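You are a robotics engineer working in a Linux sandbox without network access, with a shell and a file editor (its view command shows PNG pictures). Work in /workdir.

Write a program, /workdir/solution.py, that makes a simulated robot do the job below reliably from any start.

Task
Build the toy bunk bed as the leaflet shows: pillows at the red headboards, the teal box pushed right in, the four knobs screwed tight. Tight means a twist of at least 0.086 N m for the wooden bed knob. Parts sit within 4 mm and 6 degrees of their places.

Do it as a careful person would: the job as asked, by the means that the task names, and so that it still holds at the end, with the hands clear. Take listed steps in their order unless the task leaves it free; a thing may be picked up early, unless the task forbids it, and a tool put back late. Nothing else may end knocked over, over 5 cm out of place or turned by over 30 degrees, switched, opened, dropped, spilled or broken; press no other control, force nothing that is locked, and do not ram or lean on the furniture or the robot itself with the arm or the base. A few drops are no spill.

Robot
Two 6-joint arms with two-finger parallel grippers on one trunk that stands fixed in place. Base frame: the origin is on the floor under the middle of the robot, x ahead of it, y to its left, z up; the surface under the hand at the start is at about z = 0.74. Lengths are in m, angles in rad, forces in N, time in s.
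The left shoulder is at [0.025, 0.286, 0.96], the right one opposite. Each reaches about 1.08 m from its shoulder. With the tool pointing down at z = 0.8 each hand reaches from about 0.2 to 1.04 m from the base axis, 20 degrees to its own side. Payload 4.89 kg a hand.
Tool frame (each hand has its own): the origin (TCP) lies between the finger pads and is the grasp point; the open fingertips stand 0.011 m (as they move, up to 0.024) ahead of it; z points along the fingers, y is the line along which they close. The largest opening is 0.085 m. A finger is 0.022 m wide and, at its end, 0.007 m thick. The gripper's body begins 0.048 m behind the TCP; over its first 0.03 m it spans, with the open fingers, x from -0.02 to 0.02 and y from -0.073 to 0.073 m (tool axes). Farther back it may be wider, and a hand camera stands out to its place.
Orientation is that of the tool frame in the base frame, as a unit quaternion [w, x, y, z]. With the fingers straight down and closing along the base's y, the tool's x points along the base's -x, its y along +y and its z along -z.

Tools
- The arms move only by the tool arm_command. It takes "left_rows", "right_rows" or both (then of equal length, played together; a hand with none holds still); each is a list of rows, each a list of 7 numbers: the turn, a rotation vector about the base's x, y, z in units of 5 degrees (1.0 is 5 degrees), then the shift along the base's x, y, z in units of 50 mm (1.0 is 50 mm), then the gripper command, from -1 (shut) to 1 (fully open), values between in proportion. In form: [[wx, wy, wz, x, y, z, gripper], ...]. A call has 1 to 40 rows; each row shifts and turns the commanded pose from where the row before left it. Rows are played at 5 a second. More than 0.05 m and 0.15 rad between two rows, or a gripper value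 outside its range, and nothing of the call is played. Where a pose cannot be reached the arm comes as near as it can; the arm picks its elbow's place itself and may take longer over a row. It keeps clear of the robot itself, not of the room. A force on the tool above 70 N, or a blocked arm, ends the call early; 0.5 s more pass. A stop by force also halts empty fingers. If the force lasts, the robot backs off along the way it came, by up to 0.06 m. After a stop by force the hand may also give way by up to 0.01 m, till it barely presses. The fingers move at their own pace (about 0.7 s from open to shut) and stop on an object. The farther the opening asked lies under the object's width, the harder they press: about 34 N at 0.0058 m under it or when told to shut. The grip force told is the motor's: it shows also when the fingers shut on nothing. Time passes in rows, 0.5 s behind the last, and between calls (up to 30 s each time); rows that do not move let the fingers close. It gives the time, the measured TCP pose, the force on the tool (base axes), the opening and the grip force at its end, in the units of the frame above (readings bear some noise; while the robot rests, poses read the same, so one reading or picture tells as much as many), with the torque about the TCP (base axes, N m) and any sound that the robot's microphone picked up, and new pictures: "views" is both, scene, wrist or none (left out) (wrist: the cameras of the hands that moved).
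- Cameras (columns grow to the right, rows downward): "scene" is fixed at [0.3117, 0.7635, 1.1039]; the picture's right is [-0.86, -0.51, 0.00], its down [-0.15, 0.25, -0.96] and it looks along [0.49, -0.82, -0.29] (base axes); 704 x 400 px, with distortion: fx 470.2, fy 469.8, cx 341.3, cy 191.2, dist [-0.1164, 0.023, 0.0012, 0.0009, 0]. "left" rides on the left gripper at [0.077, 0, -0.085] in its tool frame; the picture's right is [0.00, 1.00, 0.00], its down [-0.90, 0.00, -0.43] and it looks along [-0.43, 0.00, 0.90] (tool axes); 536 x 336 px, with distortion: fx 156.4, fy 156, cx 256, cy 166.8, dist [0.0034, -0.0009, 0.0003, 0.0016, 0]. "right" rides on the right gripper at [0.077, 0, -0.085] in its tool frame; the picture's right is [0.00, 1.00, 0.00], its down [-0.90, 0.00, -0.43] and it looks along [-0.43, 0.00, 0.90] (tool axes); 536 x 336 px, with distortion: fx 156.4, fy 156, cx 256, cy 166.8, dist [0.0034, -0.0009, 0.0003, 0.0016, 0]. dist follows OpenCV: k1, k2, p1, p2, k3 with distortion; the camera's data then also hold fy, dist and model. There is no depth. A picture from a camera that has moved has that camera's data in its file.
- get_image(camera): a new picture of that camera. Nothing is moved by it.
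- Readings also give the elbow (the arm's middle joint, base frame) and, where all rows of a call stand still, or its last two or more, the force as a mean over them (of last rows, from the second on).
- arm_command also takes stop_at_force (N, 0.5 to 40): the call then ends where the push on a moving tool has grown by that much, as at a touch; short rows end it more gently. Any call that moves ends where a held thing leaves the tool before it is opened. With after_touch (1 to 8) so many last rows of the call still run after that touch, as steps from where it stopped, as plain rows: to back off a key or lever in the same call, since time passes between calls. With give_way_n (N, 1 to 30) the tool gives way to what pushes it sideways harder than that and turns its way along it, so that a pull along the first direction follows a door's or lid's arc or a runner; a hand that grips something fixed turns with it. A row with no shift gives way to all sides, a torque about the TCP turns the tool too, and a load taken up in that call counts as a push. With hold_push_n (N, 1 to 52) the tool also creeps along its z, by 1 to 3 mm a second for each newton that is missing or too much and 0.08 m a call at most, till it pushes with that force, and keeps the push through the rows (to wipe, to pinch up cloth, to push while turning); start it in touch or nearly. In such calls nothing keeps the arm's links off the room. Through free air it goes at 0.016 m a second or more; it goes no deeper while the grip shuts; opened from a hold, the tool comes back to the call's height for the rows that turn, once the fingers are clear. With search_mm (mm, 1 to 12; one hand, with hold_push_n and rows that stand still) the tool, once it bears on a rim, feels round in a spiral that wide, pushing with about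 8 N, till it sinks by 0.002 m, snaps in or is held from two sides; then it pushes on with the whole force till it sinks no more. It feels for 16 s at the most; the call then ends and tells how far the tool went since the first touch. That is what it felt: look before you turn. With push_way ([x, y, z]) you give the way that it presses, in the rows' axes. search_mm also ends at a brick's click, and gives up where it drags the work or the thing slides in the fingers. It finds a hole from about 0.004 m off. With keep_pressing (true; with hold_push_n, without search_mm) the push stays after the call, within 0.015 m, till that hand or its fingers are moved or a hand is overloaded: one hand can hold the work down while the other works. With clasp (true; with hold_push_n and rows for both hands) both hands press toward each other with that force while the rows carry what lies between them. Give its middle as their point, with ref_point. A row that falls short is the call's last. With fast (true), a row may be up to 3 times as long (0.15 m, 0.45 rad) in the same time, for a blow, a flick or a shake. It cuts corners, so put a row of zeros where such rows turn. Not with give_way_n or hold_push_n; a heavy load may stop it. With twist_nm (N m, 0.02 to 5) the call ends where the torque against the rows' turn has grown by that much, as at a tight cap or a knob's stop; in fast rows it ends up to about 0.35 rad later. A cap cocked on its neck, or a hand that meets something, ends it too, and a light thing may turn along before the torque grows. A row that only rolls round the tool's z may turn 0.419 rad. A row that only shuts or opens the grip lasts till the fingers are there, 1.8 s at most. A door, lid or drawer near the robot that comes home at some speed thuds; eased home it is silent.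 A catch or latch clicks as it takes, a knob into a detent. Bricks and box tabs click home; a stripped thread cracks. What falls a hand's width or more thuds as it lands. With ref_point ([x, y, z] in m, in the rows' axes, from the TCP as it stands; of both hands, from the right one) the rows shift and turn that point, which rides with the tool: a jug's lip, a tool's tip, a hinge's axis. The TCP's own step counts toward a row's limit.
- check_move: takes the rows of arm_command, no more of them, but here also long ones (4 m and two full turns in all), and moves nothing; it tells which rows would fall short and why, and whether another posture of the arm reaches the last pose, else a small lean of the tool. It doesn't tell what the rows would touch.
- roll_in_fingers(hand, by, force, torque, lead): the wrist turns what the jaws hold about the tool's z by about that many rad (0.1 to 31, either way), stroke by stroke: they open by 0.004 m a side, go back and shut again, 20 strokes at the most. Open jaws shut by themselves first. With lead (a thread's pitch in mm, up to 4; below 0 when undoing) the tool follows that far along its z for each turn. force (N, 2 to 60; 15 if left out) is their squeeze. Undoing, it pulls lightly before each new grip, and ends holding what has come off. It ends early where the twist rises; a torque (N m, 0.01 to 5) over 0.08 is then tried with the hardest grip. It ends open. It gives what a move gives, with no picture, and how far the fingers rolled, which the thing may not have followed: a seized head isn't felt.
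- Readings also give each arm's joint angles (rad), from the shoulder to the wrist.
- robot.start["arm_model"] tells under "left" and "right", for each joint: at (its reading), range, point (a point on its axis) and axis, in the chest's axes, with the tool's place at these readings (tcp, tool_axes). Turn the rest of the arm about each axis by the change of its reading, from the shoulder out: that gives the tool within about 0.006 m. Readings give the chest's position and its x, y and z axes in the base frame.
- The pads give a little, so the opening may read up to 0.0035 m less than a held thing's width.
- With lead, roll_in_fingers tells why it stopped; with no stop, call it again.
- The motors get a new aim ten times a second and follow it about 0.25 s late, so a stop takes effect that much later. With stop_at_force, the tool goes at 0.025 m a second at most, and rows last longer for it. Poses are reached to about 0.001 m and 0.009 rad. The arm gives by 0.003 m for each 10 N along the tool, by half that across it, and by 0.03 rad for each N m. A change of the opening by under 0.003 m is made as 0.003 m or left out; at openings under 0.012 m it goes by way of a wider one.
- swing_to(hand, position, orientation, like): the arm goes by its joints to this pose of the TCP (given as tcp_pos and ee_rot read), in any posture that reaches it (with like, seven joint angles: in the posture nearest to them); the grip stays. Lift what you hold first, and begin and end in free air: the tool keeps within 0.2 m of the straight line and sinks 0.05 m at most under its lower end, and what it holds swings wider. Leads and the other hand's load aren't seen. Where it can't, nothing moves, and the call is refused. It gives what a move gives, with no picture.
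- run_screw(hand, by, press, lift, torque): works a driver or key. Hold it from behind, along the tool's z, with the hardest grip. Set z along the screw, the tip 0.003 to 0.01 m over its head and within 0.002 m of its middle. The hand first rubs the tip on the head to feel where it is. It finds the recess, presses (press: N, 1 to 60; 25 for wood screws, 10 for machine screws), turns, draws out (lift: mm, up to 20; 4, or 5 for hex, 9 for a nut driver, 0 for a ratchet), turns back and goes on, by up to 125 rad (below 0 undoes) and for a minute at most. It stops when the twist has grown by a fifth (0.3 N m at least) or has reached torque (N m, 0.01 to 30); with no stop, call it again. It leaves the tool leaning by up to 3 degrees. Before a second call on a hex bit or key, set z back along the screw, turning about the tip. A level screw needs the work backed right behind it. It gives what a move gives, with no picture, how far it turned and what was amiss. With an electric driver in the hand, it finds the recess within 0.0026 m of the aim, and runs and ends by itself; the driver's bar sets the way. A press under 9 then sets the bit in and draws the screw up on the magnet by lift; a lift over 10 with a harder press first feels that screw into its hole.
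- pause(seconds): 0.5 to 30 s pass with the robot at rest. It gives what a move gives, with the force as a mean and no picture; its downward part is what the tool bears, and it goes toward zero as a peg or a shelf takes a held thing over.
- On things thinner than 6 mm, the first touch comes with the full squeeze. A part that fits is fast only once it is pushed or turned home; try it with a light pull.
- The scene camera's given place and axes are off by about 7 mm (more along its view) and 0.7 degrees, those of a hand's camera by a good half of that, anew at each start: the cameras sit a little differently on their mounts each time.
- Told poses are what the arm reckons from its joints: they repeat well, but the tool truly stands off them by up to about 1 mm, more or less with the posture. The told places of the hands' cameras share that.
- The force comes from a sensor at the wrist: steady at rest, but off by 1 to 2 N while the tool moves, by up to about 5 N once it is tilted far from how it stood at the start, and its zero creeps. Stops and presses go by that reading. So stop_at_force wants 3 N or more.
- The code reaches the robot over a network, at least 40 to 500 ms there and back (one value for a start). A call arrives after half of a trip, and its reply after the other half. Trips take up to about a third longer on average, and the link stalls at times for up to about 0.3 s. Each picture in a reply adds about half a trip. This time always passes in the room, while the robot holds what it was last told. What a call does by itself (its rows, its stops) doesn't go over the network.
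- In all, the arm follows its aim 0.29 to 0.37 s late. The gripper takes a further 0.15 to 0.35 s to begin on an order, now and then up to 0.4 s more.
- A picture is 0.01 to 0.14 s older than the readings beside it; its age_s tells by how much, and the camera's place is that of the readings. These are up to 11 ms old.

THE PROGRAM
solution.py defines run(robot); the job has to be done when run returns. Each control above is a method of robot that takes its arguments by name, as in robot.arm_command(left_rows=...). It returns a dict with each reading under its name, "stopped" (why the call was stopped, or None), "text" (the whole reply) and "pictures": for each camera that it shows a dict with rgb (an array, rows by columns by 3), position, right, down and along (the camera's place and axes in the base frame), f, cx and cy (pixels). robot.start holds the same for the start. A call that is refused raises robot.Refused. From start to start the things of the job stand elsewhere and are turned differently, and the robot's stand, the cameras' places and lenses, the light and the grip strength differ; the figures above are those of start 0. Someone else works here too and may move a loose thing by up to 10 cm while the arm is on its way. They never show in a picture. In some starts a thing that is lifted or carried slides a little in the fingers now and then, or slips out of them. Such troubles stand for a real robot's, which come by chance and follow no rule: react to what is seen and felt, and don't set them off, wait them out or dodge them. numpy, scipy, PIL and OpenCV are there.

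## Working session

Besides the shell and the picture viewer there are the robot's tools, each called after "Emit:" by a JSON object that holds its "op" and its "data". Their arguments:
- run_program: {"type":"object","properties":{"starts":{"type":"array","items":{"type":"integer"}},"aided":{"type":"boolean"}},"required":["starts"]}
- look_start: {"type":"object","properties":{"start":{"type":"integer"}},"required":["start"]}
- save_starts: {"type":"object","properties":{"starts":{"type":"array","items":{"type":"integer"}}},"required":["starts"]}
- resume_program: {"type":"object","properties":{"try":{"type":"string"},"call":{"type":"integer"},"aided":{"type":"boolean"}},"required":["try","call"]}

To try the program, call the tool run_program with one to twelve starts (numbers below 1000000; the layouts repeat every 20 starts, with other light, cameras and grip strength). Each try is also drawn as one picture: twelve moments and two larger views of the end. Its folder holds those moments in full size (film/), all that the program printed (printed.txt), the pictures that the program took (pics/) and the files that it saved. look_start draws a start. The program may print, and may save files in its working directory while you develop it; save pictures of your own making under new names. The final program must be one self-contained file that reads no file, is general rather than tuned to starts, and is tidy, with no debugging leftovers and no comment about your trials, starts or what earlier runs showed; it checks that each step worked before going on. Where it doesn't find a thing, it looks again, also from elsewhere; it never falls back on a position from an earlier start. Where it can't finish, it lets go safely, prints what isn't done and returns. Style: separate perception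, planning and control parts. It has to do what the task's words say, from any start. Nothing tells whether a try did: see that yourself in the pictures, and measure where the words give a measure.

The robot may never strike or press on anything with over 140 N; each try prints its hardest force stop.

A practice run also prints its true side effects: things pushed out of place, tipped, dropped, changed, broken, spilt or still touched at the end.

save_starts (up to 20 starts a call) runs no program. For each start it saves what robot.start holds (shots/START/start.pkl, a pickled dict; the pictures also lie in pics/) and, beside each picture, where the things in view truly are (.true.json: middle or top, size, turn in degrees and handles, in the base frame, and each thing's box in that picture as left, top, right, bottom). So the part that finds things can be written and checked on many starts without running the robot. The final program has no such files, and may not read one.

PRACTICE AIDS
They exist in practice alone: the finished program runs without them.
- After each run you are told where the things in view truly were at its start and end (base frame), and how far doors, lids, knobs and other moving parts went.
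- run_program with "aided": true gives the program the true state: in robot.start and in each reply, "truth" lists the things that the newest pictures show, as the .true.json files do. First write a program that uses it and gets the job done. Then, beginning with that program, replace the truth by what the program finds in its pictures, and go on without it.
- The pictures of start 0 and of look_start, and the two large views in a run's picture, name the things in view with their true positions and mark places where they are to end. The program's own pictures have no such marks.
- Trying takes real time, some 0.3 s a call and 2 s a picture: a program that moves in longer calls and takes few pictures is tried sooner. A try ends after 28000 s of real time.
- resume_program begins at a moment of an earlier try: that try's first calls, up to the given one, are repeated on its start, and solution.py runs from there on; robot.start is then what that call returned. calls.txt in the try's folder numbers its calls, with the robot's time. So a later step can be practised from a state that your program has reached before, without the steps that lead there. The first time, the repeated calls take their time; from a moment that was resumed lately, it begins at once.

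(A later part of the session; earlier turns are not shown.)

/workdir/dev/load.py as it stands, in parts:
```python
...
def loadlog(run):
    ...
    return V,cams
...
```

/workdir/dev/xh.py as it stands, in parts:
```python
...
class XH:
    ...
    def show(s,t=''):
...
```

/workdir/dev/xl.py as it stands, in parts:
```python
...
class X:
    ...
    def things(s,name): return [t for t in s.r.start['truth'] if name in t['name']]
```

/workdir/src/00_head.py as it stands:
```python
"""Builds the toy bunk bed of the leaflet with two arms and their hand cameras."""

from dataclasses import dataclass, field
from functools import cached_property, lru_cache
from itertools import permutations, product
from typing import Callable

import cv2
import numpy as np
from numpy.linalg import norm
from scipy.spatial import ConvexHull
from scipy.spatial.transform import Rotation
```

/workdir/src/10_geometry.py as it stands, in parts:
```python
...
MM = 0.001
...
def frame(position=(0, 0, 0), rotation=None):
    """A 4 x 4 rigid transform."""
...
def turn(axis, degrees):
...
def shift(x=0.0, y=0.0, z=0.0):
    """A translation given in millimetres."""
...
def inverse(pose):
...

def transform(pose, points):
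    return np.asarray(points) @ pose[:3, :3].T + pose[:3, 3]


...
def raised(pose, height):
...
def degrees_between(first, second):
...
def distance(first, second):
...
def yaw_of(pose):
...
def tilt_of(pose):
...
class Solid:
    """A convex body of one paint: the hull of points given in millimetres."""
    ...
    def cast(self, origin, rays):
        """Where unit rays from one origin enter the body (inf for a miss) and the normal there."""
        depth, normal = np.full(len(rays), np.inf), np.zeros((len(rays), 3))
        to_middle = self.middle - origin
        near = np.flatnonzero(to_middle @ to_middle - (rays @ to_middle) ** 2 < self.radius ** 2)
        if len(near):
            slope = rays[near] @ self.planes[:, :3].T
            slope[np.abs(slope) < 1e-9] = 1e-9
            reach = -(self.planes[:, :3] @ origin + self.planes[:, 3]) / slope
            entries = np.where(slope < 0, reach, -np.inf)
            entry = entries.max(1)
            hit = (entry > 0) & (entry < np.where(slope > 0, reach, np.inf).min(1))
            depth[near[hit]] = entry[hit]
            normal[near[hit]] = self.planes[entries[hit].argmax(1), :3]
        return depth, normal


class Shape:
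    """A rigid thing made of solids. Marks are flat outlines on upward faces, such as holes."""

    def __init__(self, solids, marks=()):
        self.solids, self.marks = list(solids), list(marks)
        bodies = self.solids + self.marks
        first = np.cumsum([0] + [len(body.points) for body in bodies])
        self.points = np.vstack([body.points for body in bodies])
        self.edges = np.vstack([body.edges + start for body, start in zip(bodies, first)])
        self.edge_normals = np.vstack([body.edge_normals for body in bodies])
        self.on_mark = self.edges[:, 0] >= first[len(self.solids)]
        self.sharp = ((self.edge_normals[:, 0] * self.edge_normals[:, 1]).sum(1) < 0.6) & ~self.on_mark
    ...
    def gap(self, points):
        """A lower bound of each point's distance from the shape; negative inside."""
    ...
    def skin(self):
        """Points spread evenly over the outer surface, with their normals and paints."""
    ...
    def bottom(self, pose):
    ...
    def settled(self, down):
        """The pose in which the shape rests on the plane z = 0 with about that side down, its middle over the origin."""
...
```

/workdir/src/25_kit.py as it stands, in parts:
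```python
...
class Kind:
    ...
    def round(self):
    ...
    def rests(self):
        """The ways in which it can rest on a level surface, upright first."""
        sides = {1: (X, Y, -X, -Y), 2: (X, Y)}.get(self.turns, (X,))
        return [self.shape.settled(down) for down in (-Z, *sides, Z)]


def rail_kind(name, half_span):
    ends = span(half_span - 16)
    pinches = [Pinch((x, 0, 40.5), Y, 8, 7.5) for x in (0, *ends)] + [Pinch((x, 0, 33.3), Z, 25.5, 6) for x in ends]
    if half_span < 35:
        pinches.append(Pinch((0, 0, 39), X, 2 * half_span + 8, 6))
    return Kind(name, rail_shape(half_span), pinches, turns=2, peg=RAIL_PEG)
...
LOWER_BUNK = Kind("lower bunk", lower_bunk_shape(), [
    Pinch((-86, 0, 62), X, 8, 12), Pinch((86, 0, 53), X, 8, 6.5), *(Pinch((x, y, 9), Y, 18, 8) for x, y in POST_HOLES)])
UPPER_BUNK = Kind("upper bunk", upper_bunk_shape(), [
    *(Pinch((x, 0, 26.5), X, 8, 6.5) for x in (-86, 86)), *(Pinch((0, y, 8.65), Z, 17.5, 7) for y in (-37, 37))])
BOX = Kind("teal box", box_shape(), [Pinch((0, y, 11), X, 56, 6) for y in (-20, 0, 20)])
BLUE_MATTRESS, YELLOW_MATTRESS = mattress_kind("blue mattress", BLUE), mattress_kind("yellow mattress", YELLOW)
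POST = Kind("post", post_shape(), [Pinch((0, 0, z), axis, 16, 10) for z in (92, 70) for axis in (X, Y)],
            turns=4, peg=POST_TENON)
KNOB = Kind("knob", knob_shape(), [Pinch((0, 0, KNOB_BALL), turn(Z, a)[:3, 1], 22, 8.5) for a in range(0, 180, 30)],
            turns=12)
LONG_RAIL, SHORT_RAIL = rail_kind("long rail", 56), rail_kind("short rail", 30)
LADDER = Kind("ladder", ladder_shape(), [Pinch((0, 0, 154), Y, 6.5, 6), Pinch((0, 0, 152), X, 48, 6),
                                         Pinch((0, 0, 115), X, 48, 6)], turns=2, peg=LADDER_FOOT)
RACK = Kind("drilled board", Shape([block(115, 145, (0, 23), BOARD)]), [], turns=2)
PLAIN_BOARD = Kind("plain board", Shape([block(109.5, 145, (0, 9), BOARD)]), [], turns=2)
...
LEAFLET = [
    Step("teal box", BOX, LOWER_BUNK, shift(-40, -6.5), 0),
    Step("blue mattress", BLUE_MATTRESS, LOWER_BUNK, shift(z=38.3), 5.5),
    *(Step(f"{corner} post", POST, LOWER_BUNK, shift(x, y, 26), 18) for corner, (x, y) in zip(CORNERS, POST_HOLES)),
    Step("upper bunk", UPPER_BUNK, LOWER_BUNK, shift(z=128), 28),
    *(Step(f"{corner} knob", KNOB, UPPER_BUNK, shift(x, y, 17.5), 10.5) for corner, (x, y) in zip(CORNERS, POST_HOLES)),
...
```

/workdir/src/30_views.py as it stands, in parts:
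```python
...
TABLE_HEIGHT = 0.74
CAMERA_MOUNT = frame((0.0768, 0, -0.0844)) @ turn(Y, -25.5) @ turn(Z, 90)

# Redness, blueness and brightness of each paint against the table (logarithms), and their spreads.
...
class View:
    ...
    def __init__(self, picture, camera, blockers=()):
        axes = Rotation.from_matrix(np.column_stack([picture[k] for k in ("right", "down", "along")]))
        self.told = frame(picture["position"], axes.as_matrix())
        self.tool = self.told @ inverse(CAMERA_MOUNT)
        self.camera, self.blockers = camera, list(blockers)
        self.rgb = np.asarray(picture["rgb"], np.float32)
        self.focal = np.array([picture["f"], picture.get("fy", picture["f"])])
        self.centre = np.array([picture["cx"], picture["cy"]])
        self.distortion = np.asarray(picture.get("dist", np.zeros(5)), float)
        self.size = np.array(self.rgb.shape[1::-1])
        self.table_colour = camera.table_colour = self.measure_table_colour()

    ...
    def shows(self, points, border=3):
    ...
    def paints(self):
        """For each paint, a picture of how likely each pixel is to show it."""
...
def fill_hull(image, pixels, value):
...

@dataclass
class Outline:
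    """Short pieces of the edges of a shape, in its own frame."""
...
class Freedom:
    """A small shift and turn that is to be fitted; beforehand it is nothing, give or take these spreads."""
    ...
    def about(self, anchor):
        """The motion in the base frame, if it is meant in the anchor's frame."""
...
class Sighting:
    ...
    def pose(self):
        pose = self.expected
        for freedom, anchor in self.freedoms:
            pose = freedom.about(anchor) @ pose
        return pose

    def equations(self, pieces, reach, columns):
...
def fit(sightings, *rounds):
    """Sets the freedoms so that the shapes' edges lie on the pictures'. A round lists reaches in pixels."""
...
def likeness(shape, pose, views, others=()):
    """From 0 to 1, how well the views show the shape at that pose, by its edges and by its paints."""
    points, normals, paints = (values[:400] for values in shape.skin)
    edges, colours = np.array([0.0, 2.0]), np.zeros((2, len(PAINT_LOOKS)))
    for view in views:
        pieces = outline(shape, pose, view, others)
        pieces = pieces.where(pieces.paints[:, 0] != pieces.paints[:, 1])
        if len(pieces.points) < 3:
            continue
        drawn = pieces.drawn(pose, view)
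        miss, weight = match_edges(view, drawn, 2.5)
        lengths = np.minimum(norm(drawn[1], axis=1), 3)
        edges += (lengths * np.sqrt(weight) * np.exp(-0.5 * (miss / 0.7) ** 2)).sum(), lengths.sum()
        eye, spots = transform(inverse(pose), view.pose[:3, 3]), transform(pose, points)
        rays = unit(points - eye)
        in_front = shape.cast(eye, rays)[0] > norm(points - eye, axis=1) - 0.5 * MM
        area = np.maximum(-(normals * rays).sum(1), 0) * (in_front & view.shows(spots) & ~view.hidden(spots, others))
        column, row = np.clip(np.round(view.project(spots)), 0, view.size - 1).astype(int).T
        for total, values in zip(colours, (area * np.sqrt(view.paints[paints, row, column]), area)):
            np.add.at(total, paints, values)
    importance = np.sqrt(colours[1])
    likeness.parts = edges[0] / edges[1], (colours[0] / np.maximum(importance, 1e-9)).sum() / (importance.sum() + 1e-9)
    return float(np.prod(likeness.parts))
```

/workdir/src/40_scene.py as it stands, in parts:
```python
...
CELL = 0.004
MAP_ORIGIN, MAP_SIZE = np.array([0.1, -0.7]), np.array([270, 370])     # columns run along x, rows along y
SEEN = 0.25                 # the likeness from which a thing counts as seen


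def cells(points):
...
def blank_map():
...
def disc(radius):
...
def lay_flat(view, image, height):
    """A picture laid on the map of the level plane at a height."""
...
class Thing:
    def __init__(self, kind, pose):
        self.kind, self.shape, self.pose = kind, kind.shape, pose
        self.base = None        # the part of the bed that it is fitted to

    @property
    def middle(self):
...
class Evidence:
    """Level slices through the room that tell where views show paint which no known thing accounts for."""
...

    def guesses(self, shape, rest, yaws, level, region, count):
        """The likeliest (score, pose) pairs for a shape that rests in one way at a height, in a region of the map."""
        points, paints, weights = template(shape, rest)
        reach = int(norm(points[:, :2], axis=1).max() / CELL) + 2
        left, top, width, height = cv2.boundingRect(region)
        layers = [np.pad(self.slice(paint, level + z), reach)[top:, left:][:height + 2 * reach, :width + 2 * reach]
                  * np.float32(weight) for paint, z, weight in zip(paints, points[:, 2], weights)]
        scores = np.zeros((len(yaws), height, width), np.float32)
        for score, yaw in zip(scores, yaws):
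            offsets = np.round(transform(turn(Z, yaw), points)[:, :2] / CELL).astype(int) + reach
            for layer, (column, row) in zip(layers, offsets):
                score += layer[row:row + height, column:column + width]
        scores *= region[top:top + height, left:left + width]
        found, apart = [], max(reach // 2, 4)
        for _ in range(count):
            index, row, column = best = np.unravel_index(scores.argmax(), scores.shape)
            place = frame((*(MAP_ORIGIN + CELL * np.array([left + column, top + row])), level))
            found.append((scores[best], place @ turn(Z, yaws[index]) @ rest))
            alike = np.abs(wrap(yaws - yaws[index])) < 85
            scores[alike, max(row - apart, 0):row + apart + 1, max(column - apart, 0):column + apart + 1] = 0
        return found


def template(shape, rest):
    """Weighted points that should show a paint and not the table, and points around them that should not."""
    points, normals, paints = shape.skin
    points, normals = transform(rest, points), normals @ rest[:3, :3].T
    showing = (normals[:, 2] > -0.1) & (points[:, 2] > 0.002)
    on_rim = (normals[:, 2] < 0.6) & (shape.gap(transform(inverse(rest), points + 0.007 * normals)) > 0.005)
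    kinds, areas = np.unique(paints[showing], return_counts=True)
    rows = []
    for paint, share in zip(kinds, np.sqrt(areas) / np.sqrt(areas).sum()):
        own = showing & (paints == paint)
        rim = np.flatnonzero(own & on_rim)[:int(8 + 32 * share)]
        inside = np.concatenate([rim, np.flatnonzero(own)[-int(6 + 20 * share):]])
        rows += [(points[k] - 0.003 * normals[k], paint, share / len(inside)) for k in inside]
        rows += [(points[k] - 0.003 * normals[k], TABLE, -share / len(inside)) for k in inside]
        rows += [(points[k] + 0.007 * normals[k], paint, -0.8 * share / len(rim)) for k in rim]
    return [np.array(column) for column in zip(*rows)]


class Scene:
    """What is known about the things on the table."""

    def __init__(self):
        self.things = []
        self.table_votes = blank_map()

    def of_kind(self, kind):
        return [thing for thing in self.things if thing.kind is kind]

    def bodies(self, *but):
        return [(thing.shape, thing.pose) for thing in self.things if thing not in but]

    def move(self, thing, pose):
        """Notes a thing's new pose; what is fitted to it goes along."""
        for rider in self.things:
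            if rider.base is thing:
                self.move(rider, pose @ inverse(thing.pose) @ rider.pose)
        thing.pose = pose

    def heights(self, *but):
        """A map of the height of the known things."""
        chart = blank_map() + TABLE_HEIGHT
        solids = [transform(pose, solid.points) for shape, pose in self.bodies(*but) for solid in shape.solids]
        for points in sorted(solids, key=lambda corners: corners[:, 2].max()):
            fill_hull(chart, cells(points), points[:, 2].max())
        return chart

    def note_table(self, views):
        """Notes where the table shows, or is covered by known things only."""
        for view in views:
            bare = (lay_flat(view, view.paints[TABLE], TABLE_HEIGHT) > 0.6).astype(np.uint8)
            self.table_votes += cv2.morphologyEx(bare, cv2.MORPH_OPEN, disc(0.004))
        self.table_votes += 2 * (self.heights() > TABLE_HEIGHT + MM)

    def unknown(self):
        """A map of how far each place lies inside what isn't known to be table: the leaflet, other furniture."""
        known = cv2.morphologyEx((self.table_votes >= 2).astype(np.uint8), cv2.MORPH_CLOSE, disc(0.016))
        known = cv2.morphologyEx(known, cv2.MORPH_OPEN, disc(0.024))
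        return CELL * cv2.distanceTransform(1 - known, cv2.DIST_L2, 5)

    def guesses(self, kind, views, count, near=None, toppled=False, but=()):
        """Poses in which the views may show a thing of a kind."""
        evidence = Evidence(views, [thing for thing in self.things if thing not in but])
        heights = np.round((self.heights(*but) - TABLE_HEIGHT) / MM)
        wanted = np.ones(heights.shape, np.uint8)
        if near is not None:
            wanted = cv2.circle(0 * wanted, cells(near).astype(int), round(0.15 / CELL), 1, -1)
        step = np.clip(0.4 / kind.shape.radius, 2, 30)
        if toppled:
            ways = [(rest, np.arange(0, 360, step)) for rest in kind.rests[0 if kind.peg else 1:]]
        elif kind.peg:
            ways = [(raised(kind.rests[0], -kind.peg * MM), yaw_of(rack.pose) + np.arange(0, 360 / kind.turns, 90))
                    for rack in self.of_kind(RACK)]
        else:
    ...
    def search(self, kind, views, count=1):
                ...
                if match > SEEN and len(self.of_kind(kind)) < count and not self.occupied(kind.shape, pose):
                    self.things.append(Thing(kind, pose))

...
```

View /workdir/v/a.png

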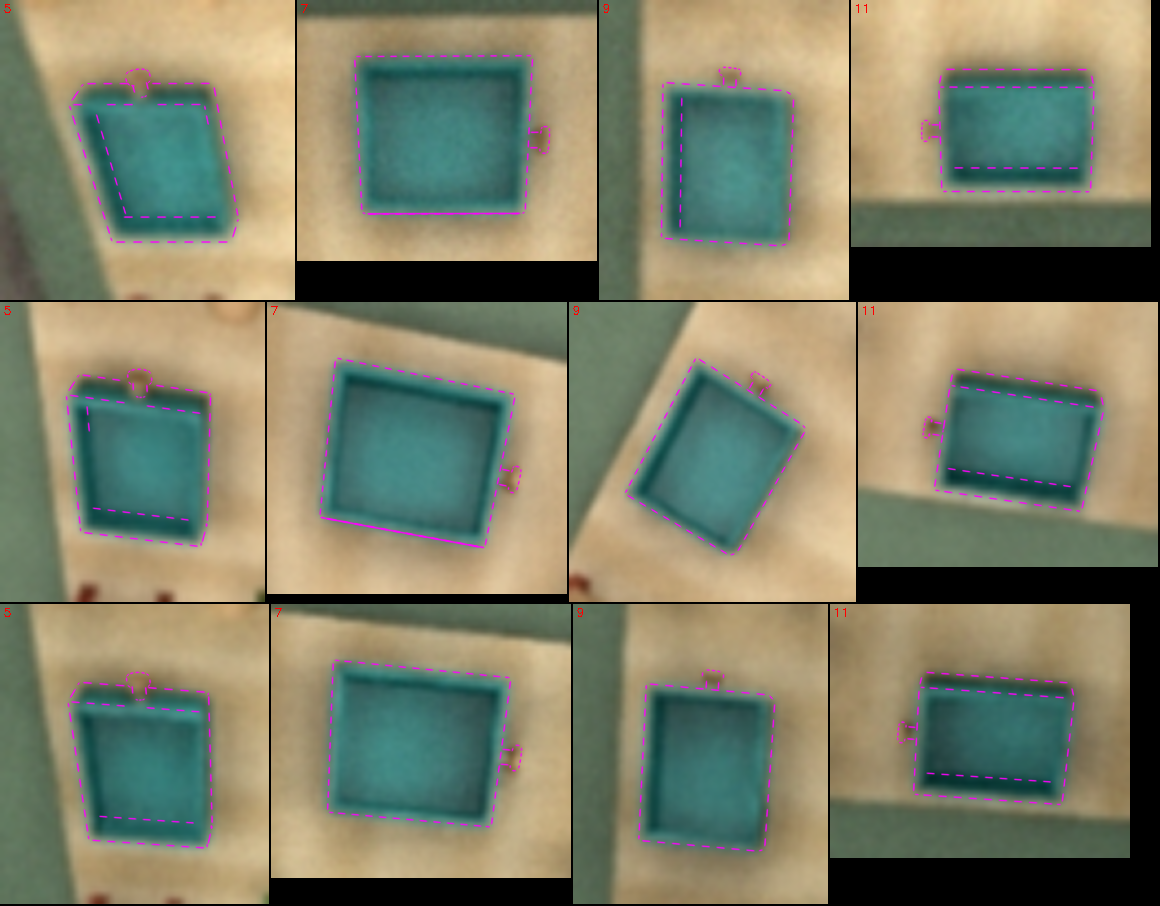

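```bash
cd /workdir && python3 - <<'EOF'
s=open('src/40_scene.py').read()
s=s.replace('''SEEN = 0.25                 # the likeness from which a thing counts as seen
''','''SEEN, SURE = 0.36, 0.58     # the likeness from which a thing counts as seen, and as seen beyond doubt

# How far a fit may shift (mm) and turn (degrees) a thing.
FLAT = (8, 8, 0.2), (0.1, 0.1, 8)
TRACKED = (4, 4, 0.6), (1.5, 1.5, 5)
TUMBLED = (8, 8, 6), (10, 10, 10)
''')
s=s.replace('''        self.base = None        # the part of the bed that it is fitted to
''','''        self.base = None        # the part of the bed that it is fitted to
        self.carried = False
''')
a=s.index('class Scene:')
s=s[:a]+'''class Scene:
    """What is known about the things on the table."""

    def __init__(self):
        self.things = []
        self.table_votes = blank_map()
        self.unknown = blank_map()      # how far a place lies inside what isn't table: the leaflet, other furniture

    def of_kind(self, kind):
        return [thing for thing in self.things if thing.kind is kind]

    def the(self, kind):
        return self.of_kind(kind)[0]

    def bodies(self, *but):
        return [(thing.shape, thing.pose) for thing in self.things if thing not in but]

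    def group(self, thing):
        """A thing and all that is fitted to it."""
        return [thing] + [member for rider in self.things if rider.base is thing for member in self.group(rider)]

    def move(self, thing, pose):
        motion = pose @ inverse(thing.pose)
        for member in self.group(thing):
            member.pose = rigid(motion @ member.pose)

    def heights(self, *but):
        """A map of the height of the things that stand on the table."""
        chart = blank_map() + TABLE_HEIGHT
        solids = [transform(thing.pose, solid.points) for thing in self.things for solid in thing.shape.solids
                  if thing not in but and not thing.carried]
        for points in sorted(solids, key=lambda corners: corners[:, 2].max()):
            fill_hull(chart, cells(points), points[:, 2].max())
        return chart

    def note_table(self, views):
        """Notes where the table shows, or is covered by known things only."""
        for view in views:
            bare = (lay_flat(view, view.paints[TABLE], TABLE_HEIGHT) > 0.6).astype(np.uint8)
            self.table_votes += cv2.morphologyEx(bare, cv2.MORPH_OPEN, disc(0.004))
        self.table_votes += 2 * (self.heights() > TABLE_HEIGHT + MM)
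        known = cv2.morphologyEx((self.table_votes >= 2).astype(np.uint8), cv2.MORPH_CLOSE, disc(0.016))
        known = cv2.morphologyEx(known, cv2.MORPH_OPEN, disc(0.024))
        self.unknown = CELL * cv2.distanceTransform(1 - known, cv2.DIST_L2, 5)

    def seat(self, step):
        return self.the(step.base).pose @ step.seat
'''
open('src/40_scene.py','w').write(s)

s=open('src/10_geometry.py').read()
s=s.replace('''def transform(pose, points):''','''def rigid(pose):
    """The pose without the skew that rounding leaves in it."""
    return frame(pose[:3, 3], Rotation.from_matrix(pose[:3, :3]).as_matrix())


def transform(pose, points):''')
s=s.replace('''            normal[near[hit]] = self.planes[entries[hit].argmax(1), :3]
        return depth, normal
''','''            normal[near[hit]] = self.planes[entries[hit].argmax(1), :3]
        return depth, normal

    def sweeps(self, points, way, margin):
        """Whether the body comes within a margin of any point as it moves off along a unit vector."""
        offsets = points - self.middle
        points = points[(offsets ** 2).sum(1) - (offsets @ way) ** 2 < (self.radius + margin) ** 2]
        slope = self.planes[:, :3] @ way
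        slope[np.abs(slope) < 1e-9] = 1e-9
        reach = (points @ self.planes[:, :3].T + self.planes[:, 3] - margin) / slope
        return bool((reach[:, slope > 0].max(1, initial=0) < reach[:, slope < 0].min(1)).any())

    def at(self, pose):
        return Solid(transform(pose, self.points) / MM, self.paint)
''')
open('src/10_geometry.py','w').write(s)

s=open('src/25_kit.py').read()
s=s.replace('''        return [self.shape.settled(down) for down in (-Z, *sides, Z)]
''','''        return [self.shape.settled(down) for down in (-Z, *sides, Z)]

    def misfit(self, pose, place):
        """By how many millimetres and degrees a pose is off a place."""
        offset = transform(pose, self.shape.middle) - transform(place, self.shape.middle)
        turned = min(degrees_between(pose, place @ symmetry) for symmetry in self.symmetries)
        return np.array([norm(offset) / MM, tilt_of(inverse(place) @ pose) if self.round else turned])
''')
open('src/25_kit.py','w').write(s)
s=open('src/30_views.py').read()
s=s.replace('''    likeness.parts = edges[0] / edges[1], (colours[0] / np.maximum(importance, 1e-9)).sum() / (importance.sum() + 1e-9)
    return float(np.prod(likeness.parts))''','''    by_paint = (colours[0] / np.maximum(importance, 1e-9)).sum() / (importance.sum() + 1e-9)
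    return float(by_paint * edges[0] / edges[1])''')
s=s.replace('''        axes = Rotation.from_matrix(np.column_stack([picture[k] for k in ("right", "down", "along")]))
        self.told = frame(picture["position"], axes.as_matrix())
        self.tool = self.told @ inverse(CAMERA_MOUNT)
''','''        self.told = rigid(frame(picture["position"], np.column_stack([picture[k] for k in ("right", "down", "along")])))
''').replace('''CAMERA_MOUNT = frame((0.0768, 0, -0.0844)) @ turn(Y, -25.5) @ turn(Z, 90)
''','')
open('src/30_views.py','w').write(s)
EOF
cat > src/45_finder.py <<'EOF'
# ======================================================================================
# Perception: finding things and following them
# ======================================================================================

@dataclass
class Match:
    likeness: float
    pose: np.ndarray


class Finder:
    """Brings the scene into line with what views show."""

    def __init__(self, scene):
        self.scene = scene

    def guesses(self, kind, views, count=1, near=None, toppled=False, but=()):
        """Poses in which the views may show a thing of a kind."""
        evidence = Evidence(views, [thing for thing in self.scene.things if thing not in but])
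        heights = np.round((self.scene.heights(*but) - TABLE_HEIGHT) / MM)
        wanted = (self.scene.unknown < 0.02).astype(np.uint8)
        if near is not None:
            wanted &= cv2.circle(0 * wanted, cells(near).astype(int), round(0.15 / CELL), 1, -1)
        step = np.clip(0.4 / kind.shape.radius, 2, 30)
        if toppled:
            ways = [(rest, np.arange(0, 360, step)) for rest in kind.rests[0 if kind.peg else 1:]]
        elif kind.peg:
            yaws = yaw_of(self.scene.the(RACK).pose) + np.arange(0, 360 / kind.turns, 90)
            ways = [(raised(kind.rests[0], -kind.peg * MM), yaws)]
        else:
            ways = [(kind.rests[0], np.arange(0, 360 / kind.turns, step))]
        guesses = []
        for level, area in zip(*np.unique(heights, return_counts=True)):
            region = cv2.dilate((heights == level).astype(np.uint8), disc(0.008)) & wanted
            possible = (toppled or level >= kind.peg) if kind.pinches else level == 0
            if possible and area * CELL ** 2 > 0.003 and region.any():
                for rest, yaws in ways:
                    guesses += evidence.guesses(kind.shape, rest, yaws, TABLE_HEIGHT + level * MM, region, count + 2)
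        guesses = sorted(guesses, key=lambda guess: -guess[0])[:2 * count + (8 if toppled else 2)]
        return [pose for score, pose in guesses if score > max(0.03, 0.4 * guesses[0][0])]

    def match(self, shape, pose, views, leeway, but=()):
        """Fits a guessed pose to the nearest views."""
        middle, others = transform(pose, shape.middle), self.scene.bodies(*but)
        views = sorted((view for view in views if view.shows(middle)), key=lambda v: norm(v.pose[:3, 3] - middle))[:4]
        freedom = Freedom(*leeway)
        fit([Sighting(shape, pose, view, others, [(freedom, frame(middle))]) for view in views], (5, 4, 3, 2), (2, 1.5))
        pose = freedom.about(frame(middle)) @ pose
        return Match(likeness(shape, pose, views, others), pose)

    def matches(self, kind, views, count=1, near=None, toppled=False, but=()):
        """Fitted guesses that don't lie inside known things, the best first."""
        found = [self.match(kind.shape, pose, views, TUMBLED if toppled else FLAT, but)
                 for pose in self.guesses(kind, views, count, near, toppled, but)]
        if found and kind.turns == 1:
            best = max(found, key=lambda match: match.likeness)
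            found.append(self.match(kind.shape, best.pose @ turn(Z, 180), views, FLAT, but))
        return (match for match in sorted(found, key=lambda match: -match.likeness)
                if not self.occupied(kind.shape, match.pose, but))

    def occupied(self, shape, pose, but=()):
        points = transform(pose, (shape.skin[0] - 1.5 * MM * shape.skin[1])[:200])
        points = points[points[:, 2] > shape.bottom(pose) + 4 * MM]
        return any((body.gap(transform(inverse(place), points)) < 0).mean() > 0.2
                   for body, place in self.scene.bodies(*but))

    def discover(self, kind, views, count=1, least=SEEN):
        """Looks for things of a kind till that many are known, and tells whether they are."""
        missing = count - len(self.scene.of_kind(kind))
        for match in islice(self.matches(kind, views, missing), missing) if missing else ():
            if match.likeness > least:
                self.scene.things.append(Thing(kind, match.pose))
        return len(self.scene.of_kind(kind)) == count

    def take_stock(self, views):
        """Finds the whole kit anew and learns how the cameras sit; gives the names of what is missing."""
        self.scene.things.clear()
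        missing = [kind.name for kind in (LOWER_BUNK, RACK) if not self.discover(kind, views, least=0.05)]
        if not missing:
            self.calibrate(views, (10, 8, 6, 4), (4, 3, 2))
            self.scene.things.clear()
            missing = [kind.name for kind in (RACK, PLAIN_BOARD) if not self.discover(kind, views, least=SEEN / 2)]
        if not missing:
            missing = [kind.name for kind, count in KIT.items() if not self.discover(kind, views, count)]
            self.calibrate(views, (3, 2, 1.5, 1.5))
        return missing

    def calibrate(self, views, *rounds):
        """Fits how the cameras sit on the hands, together with the poses of all things."""
        mounts = {view.camera: Freedom((4, 4, 8), 0.6) for view in views}
        freedoms = {thing: Freedom(*FLAT) for thing in self.scene.things}
        fit([Sighting(thing.shape, thing.pose, view, self.scene.bodies(thing),
                      [(freedom, frame(thing.middle)), (mounts[view.camera], view.pose)])
             for thing, freedom in freedoms.items() for view in views], *rounds)
        for thing, freedom in freedoms.items():
            thing.pose = freedom.about(frame(thing.middle)) @ thing.pose
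        for camera, mount in mounts.items():
            camera.correction = camera.correction @ inverse(mount.motion)

    def best_match(self, thing, views, anywhere=False):
        """Where the views show a known thing: where it was, or else nearby or anywhere, upright or toppled."""
        group, kind = self.scene.group(thing), thing.kind
        if len(group) > 1:
            solids = [solid.at(inverse(thing.pose) @ part.pose) for part in group for solid in part.shape.solids]
            kind = Kind(kind.name, Shape(solids), kind.pinches)
        best = self.match(kind.shape, thing.pose, views, FLAT if len(group) > 1 else TRACKED, group)
        to_beat = best.likeness + 0.05
        for toppled in (False, True)[:1 if len(group) > 1 else 2]:
            if best.likeness < SURE or anywhere:
                for match in self.matches(kind, views, 1, None if anywhere else thing.middle, toppled, group):
                    merit = match.likeness - 0.04 * (kind.misfit(match.pose, thing.pose)[1] > 100)
                    if merit > to_beat:
                        best, to_beat = match, merit
                to_beat += 0.03
        return best

    def locate(self, thing, views, anywhere=False):
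        """Notes where a known thing is now, and tells whether the views show it."""
        best = self.best_match(thing, views, anywhere)
        if best.likeness > SEEN:
            self.scene.move(thing, best.pose)
        return best.likeness > SEEN

    def likeness(self, thing, views, change=np.eye(4)):
        return likeness(thing.shape, thing.pose @ change, views, self.scene.bodies(thing))

    def align(self, thing, views, leeway, anchor):
        """Fits a part, which may move so far in the anchor's frame, together with the bed. The first view rules."""
        bed = self.scene.the(LOWER_BUNK)
        chains = {thing: [(Freedom(*leeway), anchor)]}
        if thing is not bed:
            whole = Freedom((4, 4, 0.1), (0.05, 0.05, 3)), frame(bed.middle)
            chains[bed] = [whole]
            for part in self.scene.of_kind(UPPER_BUNK):
                if part.base and part is not thing:
                    chains[part] = [(Freedom((0.7, 0.7, 0.2), (0.1, 0.1, 0.4)), frame(part.middle)), whole]
        sightings = []
        for view in views:
            arm_error = Freedom(0.02, 0.01) if view is views[0] else Freedom(0.8, 0.1)
            sightings += [Sighting(part.shape, part.pose, view, self.scene.bodies(part), chain + [(arm_error, view.pose)])
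                          for part, chain in chains.items()]
        fit(sightings)
        poses = {part: carried_by(chain, part.pose) for part, chain in chains.items()}
        for part in sorted(poses, key=lambda member: member is not bed):
            self.scene.move(part, poses[part])

    def follow_load(self, thing, views, grip):
        """Fits how a part sits in the fingers, whose pads meet it at the grip frame, and tells whether it shows."""
        sags = abs(transform(inverse(grip), thing.middle)[1]) > 0.03
        leeway = (3, 0.3, 3), (3 if sags else 0.4, 4, 0.4)
        believed = thing.pose
        self.align(thing, views, leeway, grip)
        best = Match(self.likeness(thing, views) + 0.05, thing.pose)
        if best.likeness < SURE:
            for across, out, swing in product((0, -6, 6), (0, 8), (0, -8, 8, -18, 18, -30, 30)):
                pose = grip @ shift(across, 0, out) @ turn(Y, swing) @ inverse(grip) @ believed
                chain, others = [(Freedom(*leeway), grip)], self.scene.bodies(thing)
                fit([Sighting(thing.shape, pose, view, others, chain) for view in views], (5, 4, 3, 2))
                pose = carried_by(chain, pose)
                best = max(best, Match(likeness(thing.shape, pose, views, others), pose), key=lambda m: m.likeness)
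            thing.pose = best.pose
            self.align(thing, views, leeway, grip)
        return self.likeness(thing, views) > SEEN / 2
EOF
python3 - <<'EOF'
import re
p='/workdir/src/30_views.py'; s=open(p).read()
s=s.replace('''@dataclass
class Sighting:''','''def carried_by(freedoms, pose):
    """A pose after the motions of (freedom, anchor) pairs."""
    for freedom, anchor in freedoms:
        pose = freedom.about(anchor) @ pose
    return pose


@dataclass
class Sighting:''').replace('''        pose = self.expected
        for freedom, anchor in self.freedoms:
            pose = freedom.about(anchor) @ pose
        return pose
''','''        return carried_by(self.freedoms, self.expected)
''')
open(p,'w').write(s)
p='/workdir/src/00_head.py'; s=open(p).read()
s=s.replace('from dataclasses import dataclass, field','from collections import Counter\nfrom dataclasses import dataclass').replace('import permutations, product','import islice, permutations, product').replace('from typing import Callable\n','')
open(p,'w').write(s)
p='/workdir/src/25_kit.py'; s=open(p).read()
s+='''KIT = Counter(sorted([LOWER_BUNK] + [step.kind for step in LEAFLET], key=lambda kind: -kind.shape.radius))
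'''
open(p,'w').write(s)
EOF
cat > dev/t2.py <<'EOF'
__name__='x'; exec(open('/workdir/dev/ref.py').read())
REF=pickle.load(open('/workdir/dev/ref.pkl','rb'))
KN={'lower':LOWER_BUNK,'rack':RACK,'board':PLAIN_BOARD,'upper':UPPER_BUNK,'blue':BLUE_MATTRESS,'yellow':YELLOW_MATTRESS,'box':BOX,'ladder':LADDER,'long':LONG_RAIL,'short':SHORT_RAIL,'post':POST,'knob':KNOB}
def err(t,th): return min((t.kind.misfit(t.pose,p) for m,p in th if KN[m] is t.kind),key=lambda e:e[0])
for n in map(int,sys.argv[1:]):
    V,cams=loadlog(f'019_start{n}'); V=list(V.values()); th,cc=REF[n]
    sc=Scene(); F=Finder(sc); t=time.process_time()
    F.discover(LOWER_BUNK,V[:4],least=0.05); e0=[err(x,th).round() for x in sc.things]
    miss=F.take_stock(V[4:12]); sc.note_table(V)
    print(n,round(time.process_time()-t),'s first',*e0,'missing',miss,'cam',[(round(distance(cams[k].correction,cc[k])*1000,1),round(degrees_between(cams[k].correction,cc[k]),2)) for k in cams],
          [(x.kind.name,*err(x,th).round(1).tolist()) for x in sc.things if (err(x,th)>(1.2,2)).any()])
    im=np.dstack([np.minimum(sc.unknown*2500,255),(sc.unknown==0)*90,(sc.heights()-0.74)*1400+80*(sc.heights()>0.741)]).clip(0,255).astype(np.uint8)
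    cv2.imwrite(f'/tmp/m{n}.png',im.transpose(1,0,2)[::-1,::-1])
    pickle.dump(([(x.kind.name,x.pose) for x in sc.things],sc.table_votes,sc.unknown),open(f'/workdir/dev/scene{n}.pkl','wb'))
EOF
export OMP_NUM_THREADS=1; (python3 dev/t2.py 20 21 22 23 24 > /tmp/a.txt 2>&1 &  python3 dev/t2.py 25 26 27 28 29 > /tmp/b.txt 2>&1; wait); cat /tmp/a.txt /tmp/b.txt; python3 dev/mont.py v/a.png 4 1 /tmp/m2?.png
```

```text
20 19 s first [5. 0.] missing [] cam [(0.5, 0.04), (0.4, 0.05)] [('plain board', 1.5, 0.1)]
21 20 s first [4. 0.] missing [] cam [(0.3, 0.03), (0.2, 0.03)] [('plain board', 3.0, 0.2)]
22 19 s first [8. 1.] missing ['teal box'] cam [(1.0, 0.07), (0.7, 0.09)] [('plain board', 2.8, 0.2), ('blue mattress', 7.5, 5.0)]
23 21 s first [5. 0.] missing [] cam [(1.5, 0.13), (0.3, 0.05)] [('plain board', 2.9, 0.1), ('blue mattress', 2.2, 5.6)]
24 20 s first [4. 0.] missing [] cam [(1.0, 0.07), (0.7, 0.08)] [('plain board', 2.3, 0.1), ('long rail', 1.3, 0.0)]
25 19 s first [9. 0.] missing [] cam [(0.6, 0.05), (0.1, 0.02)] [('plain board', 2.5, 0.2)]
26 19 s first [3. 4.] missing [] cam [(0.6, 0.06), (0.6, 0.07)] [('plain board', 2.9, 0.1), ('blue mattress', 0.2, 2.4)]
27 20 s first [5. 0.] missing [] cam [(0.4, 0.07), (0.7, 0.12)] [('plain board', 2.0, 0.1), ('blue mattress', 2.8, 5.0)]
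28 20 s first [4. 0.] missing [] cam [(1.6, 0.13), (0.7, 0.06)] [('plain board', 2.4, 0.2), ('blue mattress', 2.2, 5.4)]
29 20 s first [3. 0.] missing [] cam [(1.0, 0.09), (0.6, 0.08)] [('plain board', 2.7, 0.2)]
```

View /workdir/v/a.png

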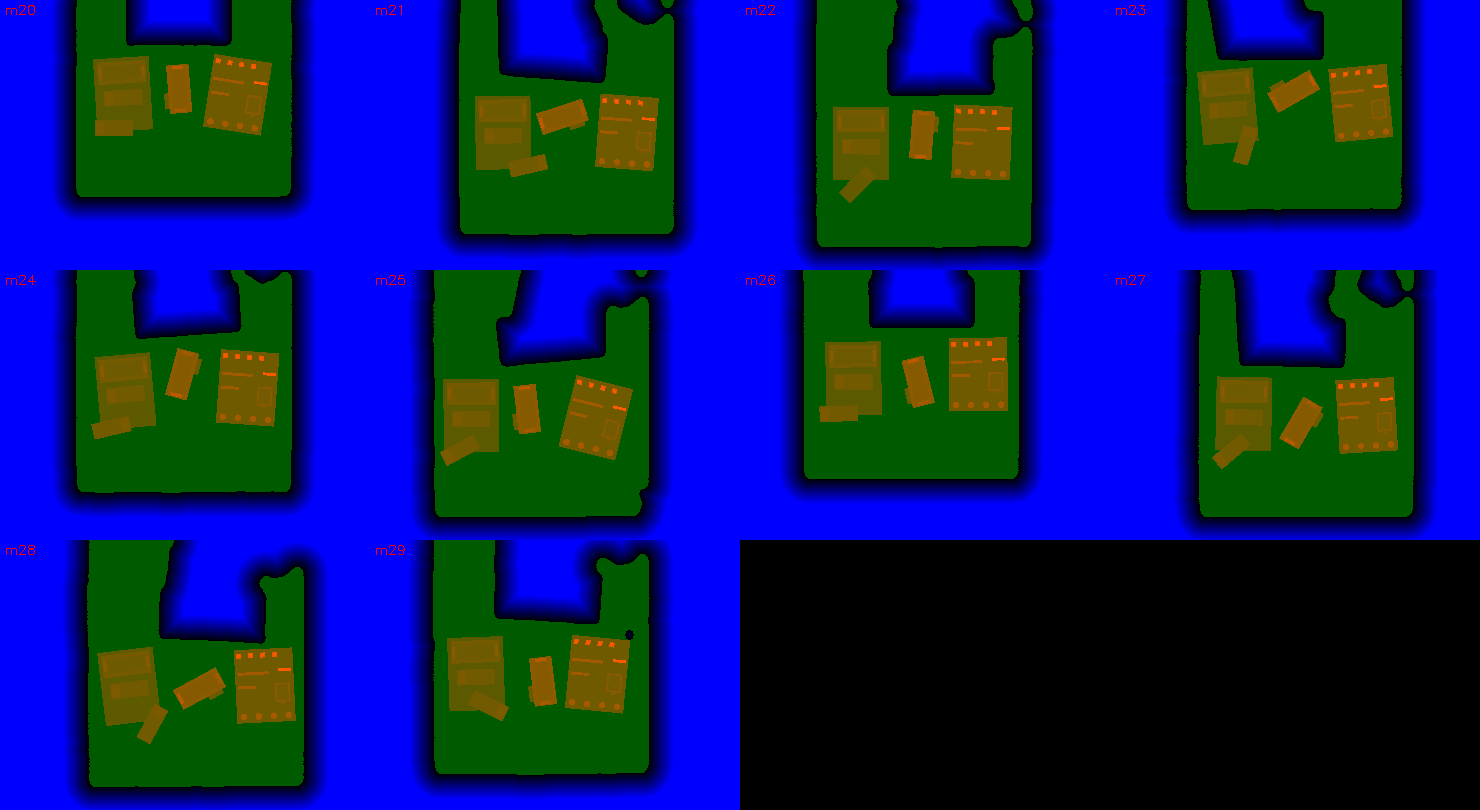

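```bash
cd /workdir && python3 - <<'EOF'
p='src/40_scene.py'; s=open(p).read()
s=s.replace('''    on_rim = (normals[:, 2] < 0.6) & (shape.gap(transform(inverse(rest), points + 0.007 * normals)) > 0.005)
''','')
s=s.replace('''        own = showing & (paints == paint)
        rim = np.flatnonzero(own & on_rim)[:int(8 + 32 * share)]
''','''        own, hull = showing & (paints == paint), ConvexHull(points[paints == paint]).equations
        outward = ((points + 0.007 * normals) @ hull[:, :3].T + hull[:, 3]).max(1) > 0.004
        rim = np.flatnonzero(own & outward & (normals[:, 2] < 0.6))[:int(8 + 32 * share)]
''')
s=s.replace('''    def guesses(self, shape, rest, yaws, level, region, count):
        """The likeliest (score, pose) pairs for a shape that rests in one way at a height, in a region of the map."""
        points, paints, weights = template(shape, rest)
''','''    def guesses(self, pattern, yaws, level, region, count):
        """The likeliest (score, pose) pairs for a template that rests at a height, in a region of the map."""
        points, paints, weights = pattern
''').replace("place @ turn(Z, yaws[index]) @ rest))","place @ turn(Z, yaws[index])))")
open(p,'w').write(s)
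p='src/45_finder.py'; s=open(p).read()
a=s.index("        guesses = []\n        for level"); b=s.index("        guesses = sorted(guesses")
s=s[:a]+'''        levels = [level for level, area in zip(*np.unique(heights[wanted > 0], return_counts=True))
                  if area * CELL ** 2 > 0.002 and ((toppled or level >= kind.peg) if kind.pinches else level == 0)]
        guesses = []
        for rest, yaws in ways:
            pattern = template(kind.shape, rest)
            for level in levels:
                region = cv2.dilate((heights == level).astype(np.uint8), disc(0.008)) & wanted
                found = evidence.guesses(pattern, yaws, TABLE_HEIGHT + level * MM, region, count + 2)
                guesses += [(score, place @ rest) for score, place in found]
'''+s[b:]
s=s.replace('''        if found and kind.turns == 1:
            best = max(found, key=lambda match: match.likeness)
            found.append(self.match(kind.shape, best.pose @ turn(Z, 180), views, FLAT, but))
        return (match for match in sorted(found, key=lambda match: -match.likeness)
                if not self.occupied(kind.shape, match.pose, but))
''','''        found = [match for match in found if not self.occupied(kind.shape, match.pose, but)]
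        if found and kind.turns == 1:
            found.append(self.match(kind.shape, max(found).pose @ turn(Z, 180), views, FLAT, but))
            leaning = self.match(kind.shape, max(found).pose, views, TUMBLED, but)
            if tilt_of(leaning.pose) > 2 and leaning.likeness > max(found).likeness + 0.04 and self.calibrated:
                found.append(leaning)
        return (match for match in sorted(found, reverse=True) if not self.occupied(kind.shape, match.pose, but))
''')
s=s.replace('''@dataclass
class Match:
    likeness: float
    pose: np.ndarray
''','''@dataclass(order=True)
class Match:
    likeness: float
    pose: np.ndarray = field(compare=False)
''').replace(''', pose), key=lambda m: m.likeness)''',''', pose))''')
s=s.replace('''        self.scene = scene

''','''        self.scene = scene
        self.calibrated = False

''').replace('''            camera.correction = camera.correction @ inverse(mount.motion)
''','''            camera.correction = camera.correction @ inverse(mount.motion)
        self.calibrated = True
''')
open(p,'w').write(s)
p='src/00_head.py'; s=open(p).read().replace('import dataclass\n','import dataclass, field\n'); open(p,'w').write(s)
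EOF
export OMP_NUM_THREADS=1; (python3 dev/t2.py 20 21 22 23 24 > /tmp/a.txt 2>&1 &  python3 dev/t2.py 25 26 27 28 29 > /tmp/b.txt 2>&1; wait); cat /tmp/a.txt /tmp/b.txt; cat runs/016_start9/solution.py | head -60; grep -h '>' runs/0*/printed.txt | cut -c1-200 | sed 's/[0-9.-]\+/N/g' | sort | uniq -c | sort -rn | head -30
```

```text
20 21 s first [5. 0.] missing [] cam [(0.5, 0.04), (0.4, 0.05)] [('plain board', 1.5, 0.1)]
21 20 s first [4. 0.] missing [] cam [(0.3, 0.03), (0.2, 0.04)] [('plain board', 3.0, 0.2)]
22 21 s first [8. 1.] missing [] cam [(1.1, 0.08), (0.6, 0.08)] [('plain board', 2.8, 0.2)]
23 20 s first [5. 0.] missing [] cam [(1.3, 0.1), (0.2, 0.06)] [('plain board', 2.9, 0.1)]
24 19 s first [4. 0.] missing [] cam [(1.0, 0.07), (0.7, 0.08)] [('plain board', 2.3, 0.1), ('long rail', 1.3, 0.1)]
25 21 s first [8. 0.] missing [] cam [(0.6, 0.05), (0.1, 0.02)] [('plain board', 2.5, 0.2)]
26 20 s first [3. 4.] missing [] cam [(0.6, 0.06), (0.6, 0.08)] [('plain board', 2.9, 0.1), ('blue mattress', 0.2, 2.4)]
27 21 s first [5. 0.] missing [] cam [(0.4, 0.08), (0.7, 0.11)] [('plain board', 2.0, 0.1), ('blue mattress', 0.8, 2.6)]
28 19 s first [4. 0.] missing [] cam [(1.5, 0.11), (0.7, 0.06)] [('plain board', 2.4, 0.2)]
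29 19 s first [3. 0.] missing [] cam [(1.0, 0.09), (0.6, 0.08)] [('plain board', 2.7, 0.2)]
exec(open('/workdir/dev/xh.py').read())
def run(robot):
    L,R=hands(robot); R.g=-1
    def tr():
        T=L.pic('k').truth; return [t['yaw'] for t in T if 'lower' in t['name']]+[t['yaw'] for t in T if 'post' in t['name']][2:3]+[(t['yaw'],t['centre'][2]) for t in T if 'knob' in t['name']][:1]
    yaw=lambda:round(Rotation.from_matrix((R.pose@FINGERS_DOWN)[:3,:3]).as_euler('ZYX',degrees=True)[0],1)
    R.rows([[0,0,-2,0,0,-1.25/36/50,-1]]*3); print(yaw(),R.v('wrist_torque'),tr())
    for k in range(24):
        R.rows([[0,0,-0.4,0,0,0,-1]]*2); print(yaw(),R.v('wrist_torque'),R.v('force'),R.v('opening'),tr() if k%2 else '')
     25     > stops so far: N, the hardest at N N
     10     > stopped in row N (right hand): FORCE
     10     > right hand out of reach, approached as far as the arm can: row N (row N: joint N at its end (N is at the shoulder); short by N m and N rad)
      6     > stopped in row N (right hand): the torque grew by the amount asked; the commanded pose is now the measured one
      5     > stopped in row N (right hand): the force on the tool changed by as much as was asked; the commanded pose now lies on the row's line, as far along as the tool got
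      4     > stopped in row N (left hand): FORCE
      3     > stopped in row N (right hand): the held thing left the tool; the commanded pose is now the measured one
      2     > the right tool went since the first touch: [N, N, N] | stopped in row N (right hand): it sank and bears again, or is held from two sides; the commanded pose is now the measured
      2     > the right tool went since the first touch: [N, N, N]
      2     > stopped in row N (left hand): the force on the tool changed by as much as was asked; the commanded pose now lies on the row's line, as far along as the tool got
      1     > stops so far: N, the hardest at N N | stopped in row N (right hand): FORCE
      1     > stops so far: N, the hardest at N N | stopped in row N (left hand): the force on the tool passed its limit at N N (the readings are from after the stop); the commanded pose is now the measur
      1     > stops so far: N, the hardest at N N | stopped in row N (left hand): FORCE
      1     > fingers rolled: N | strokes: N
```

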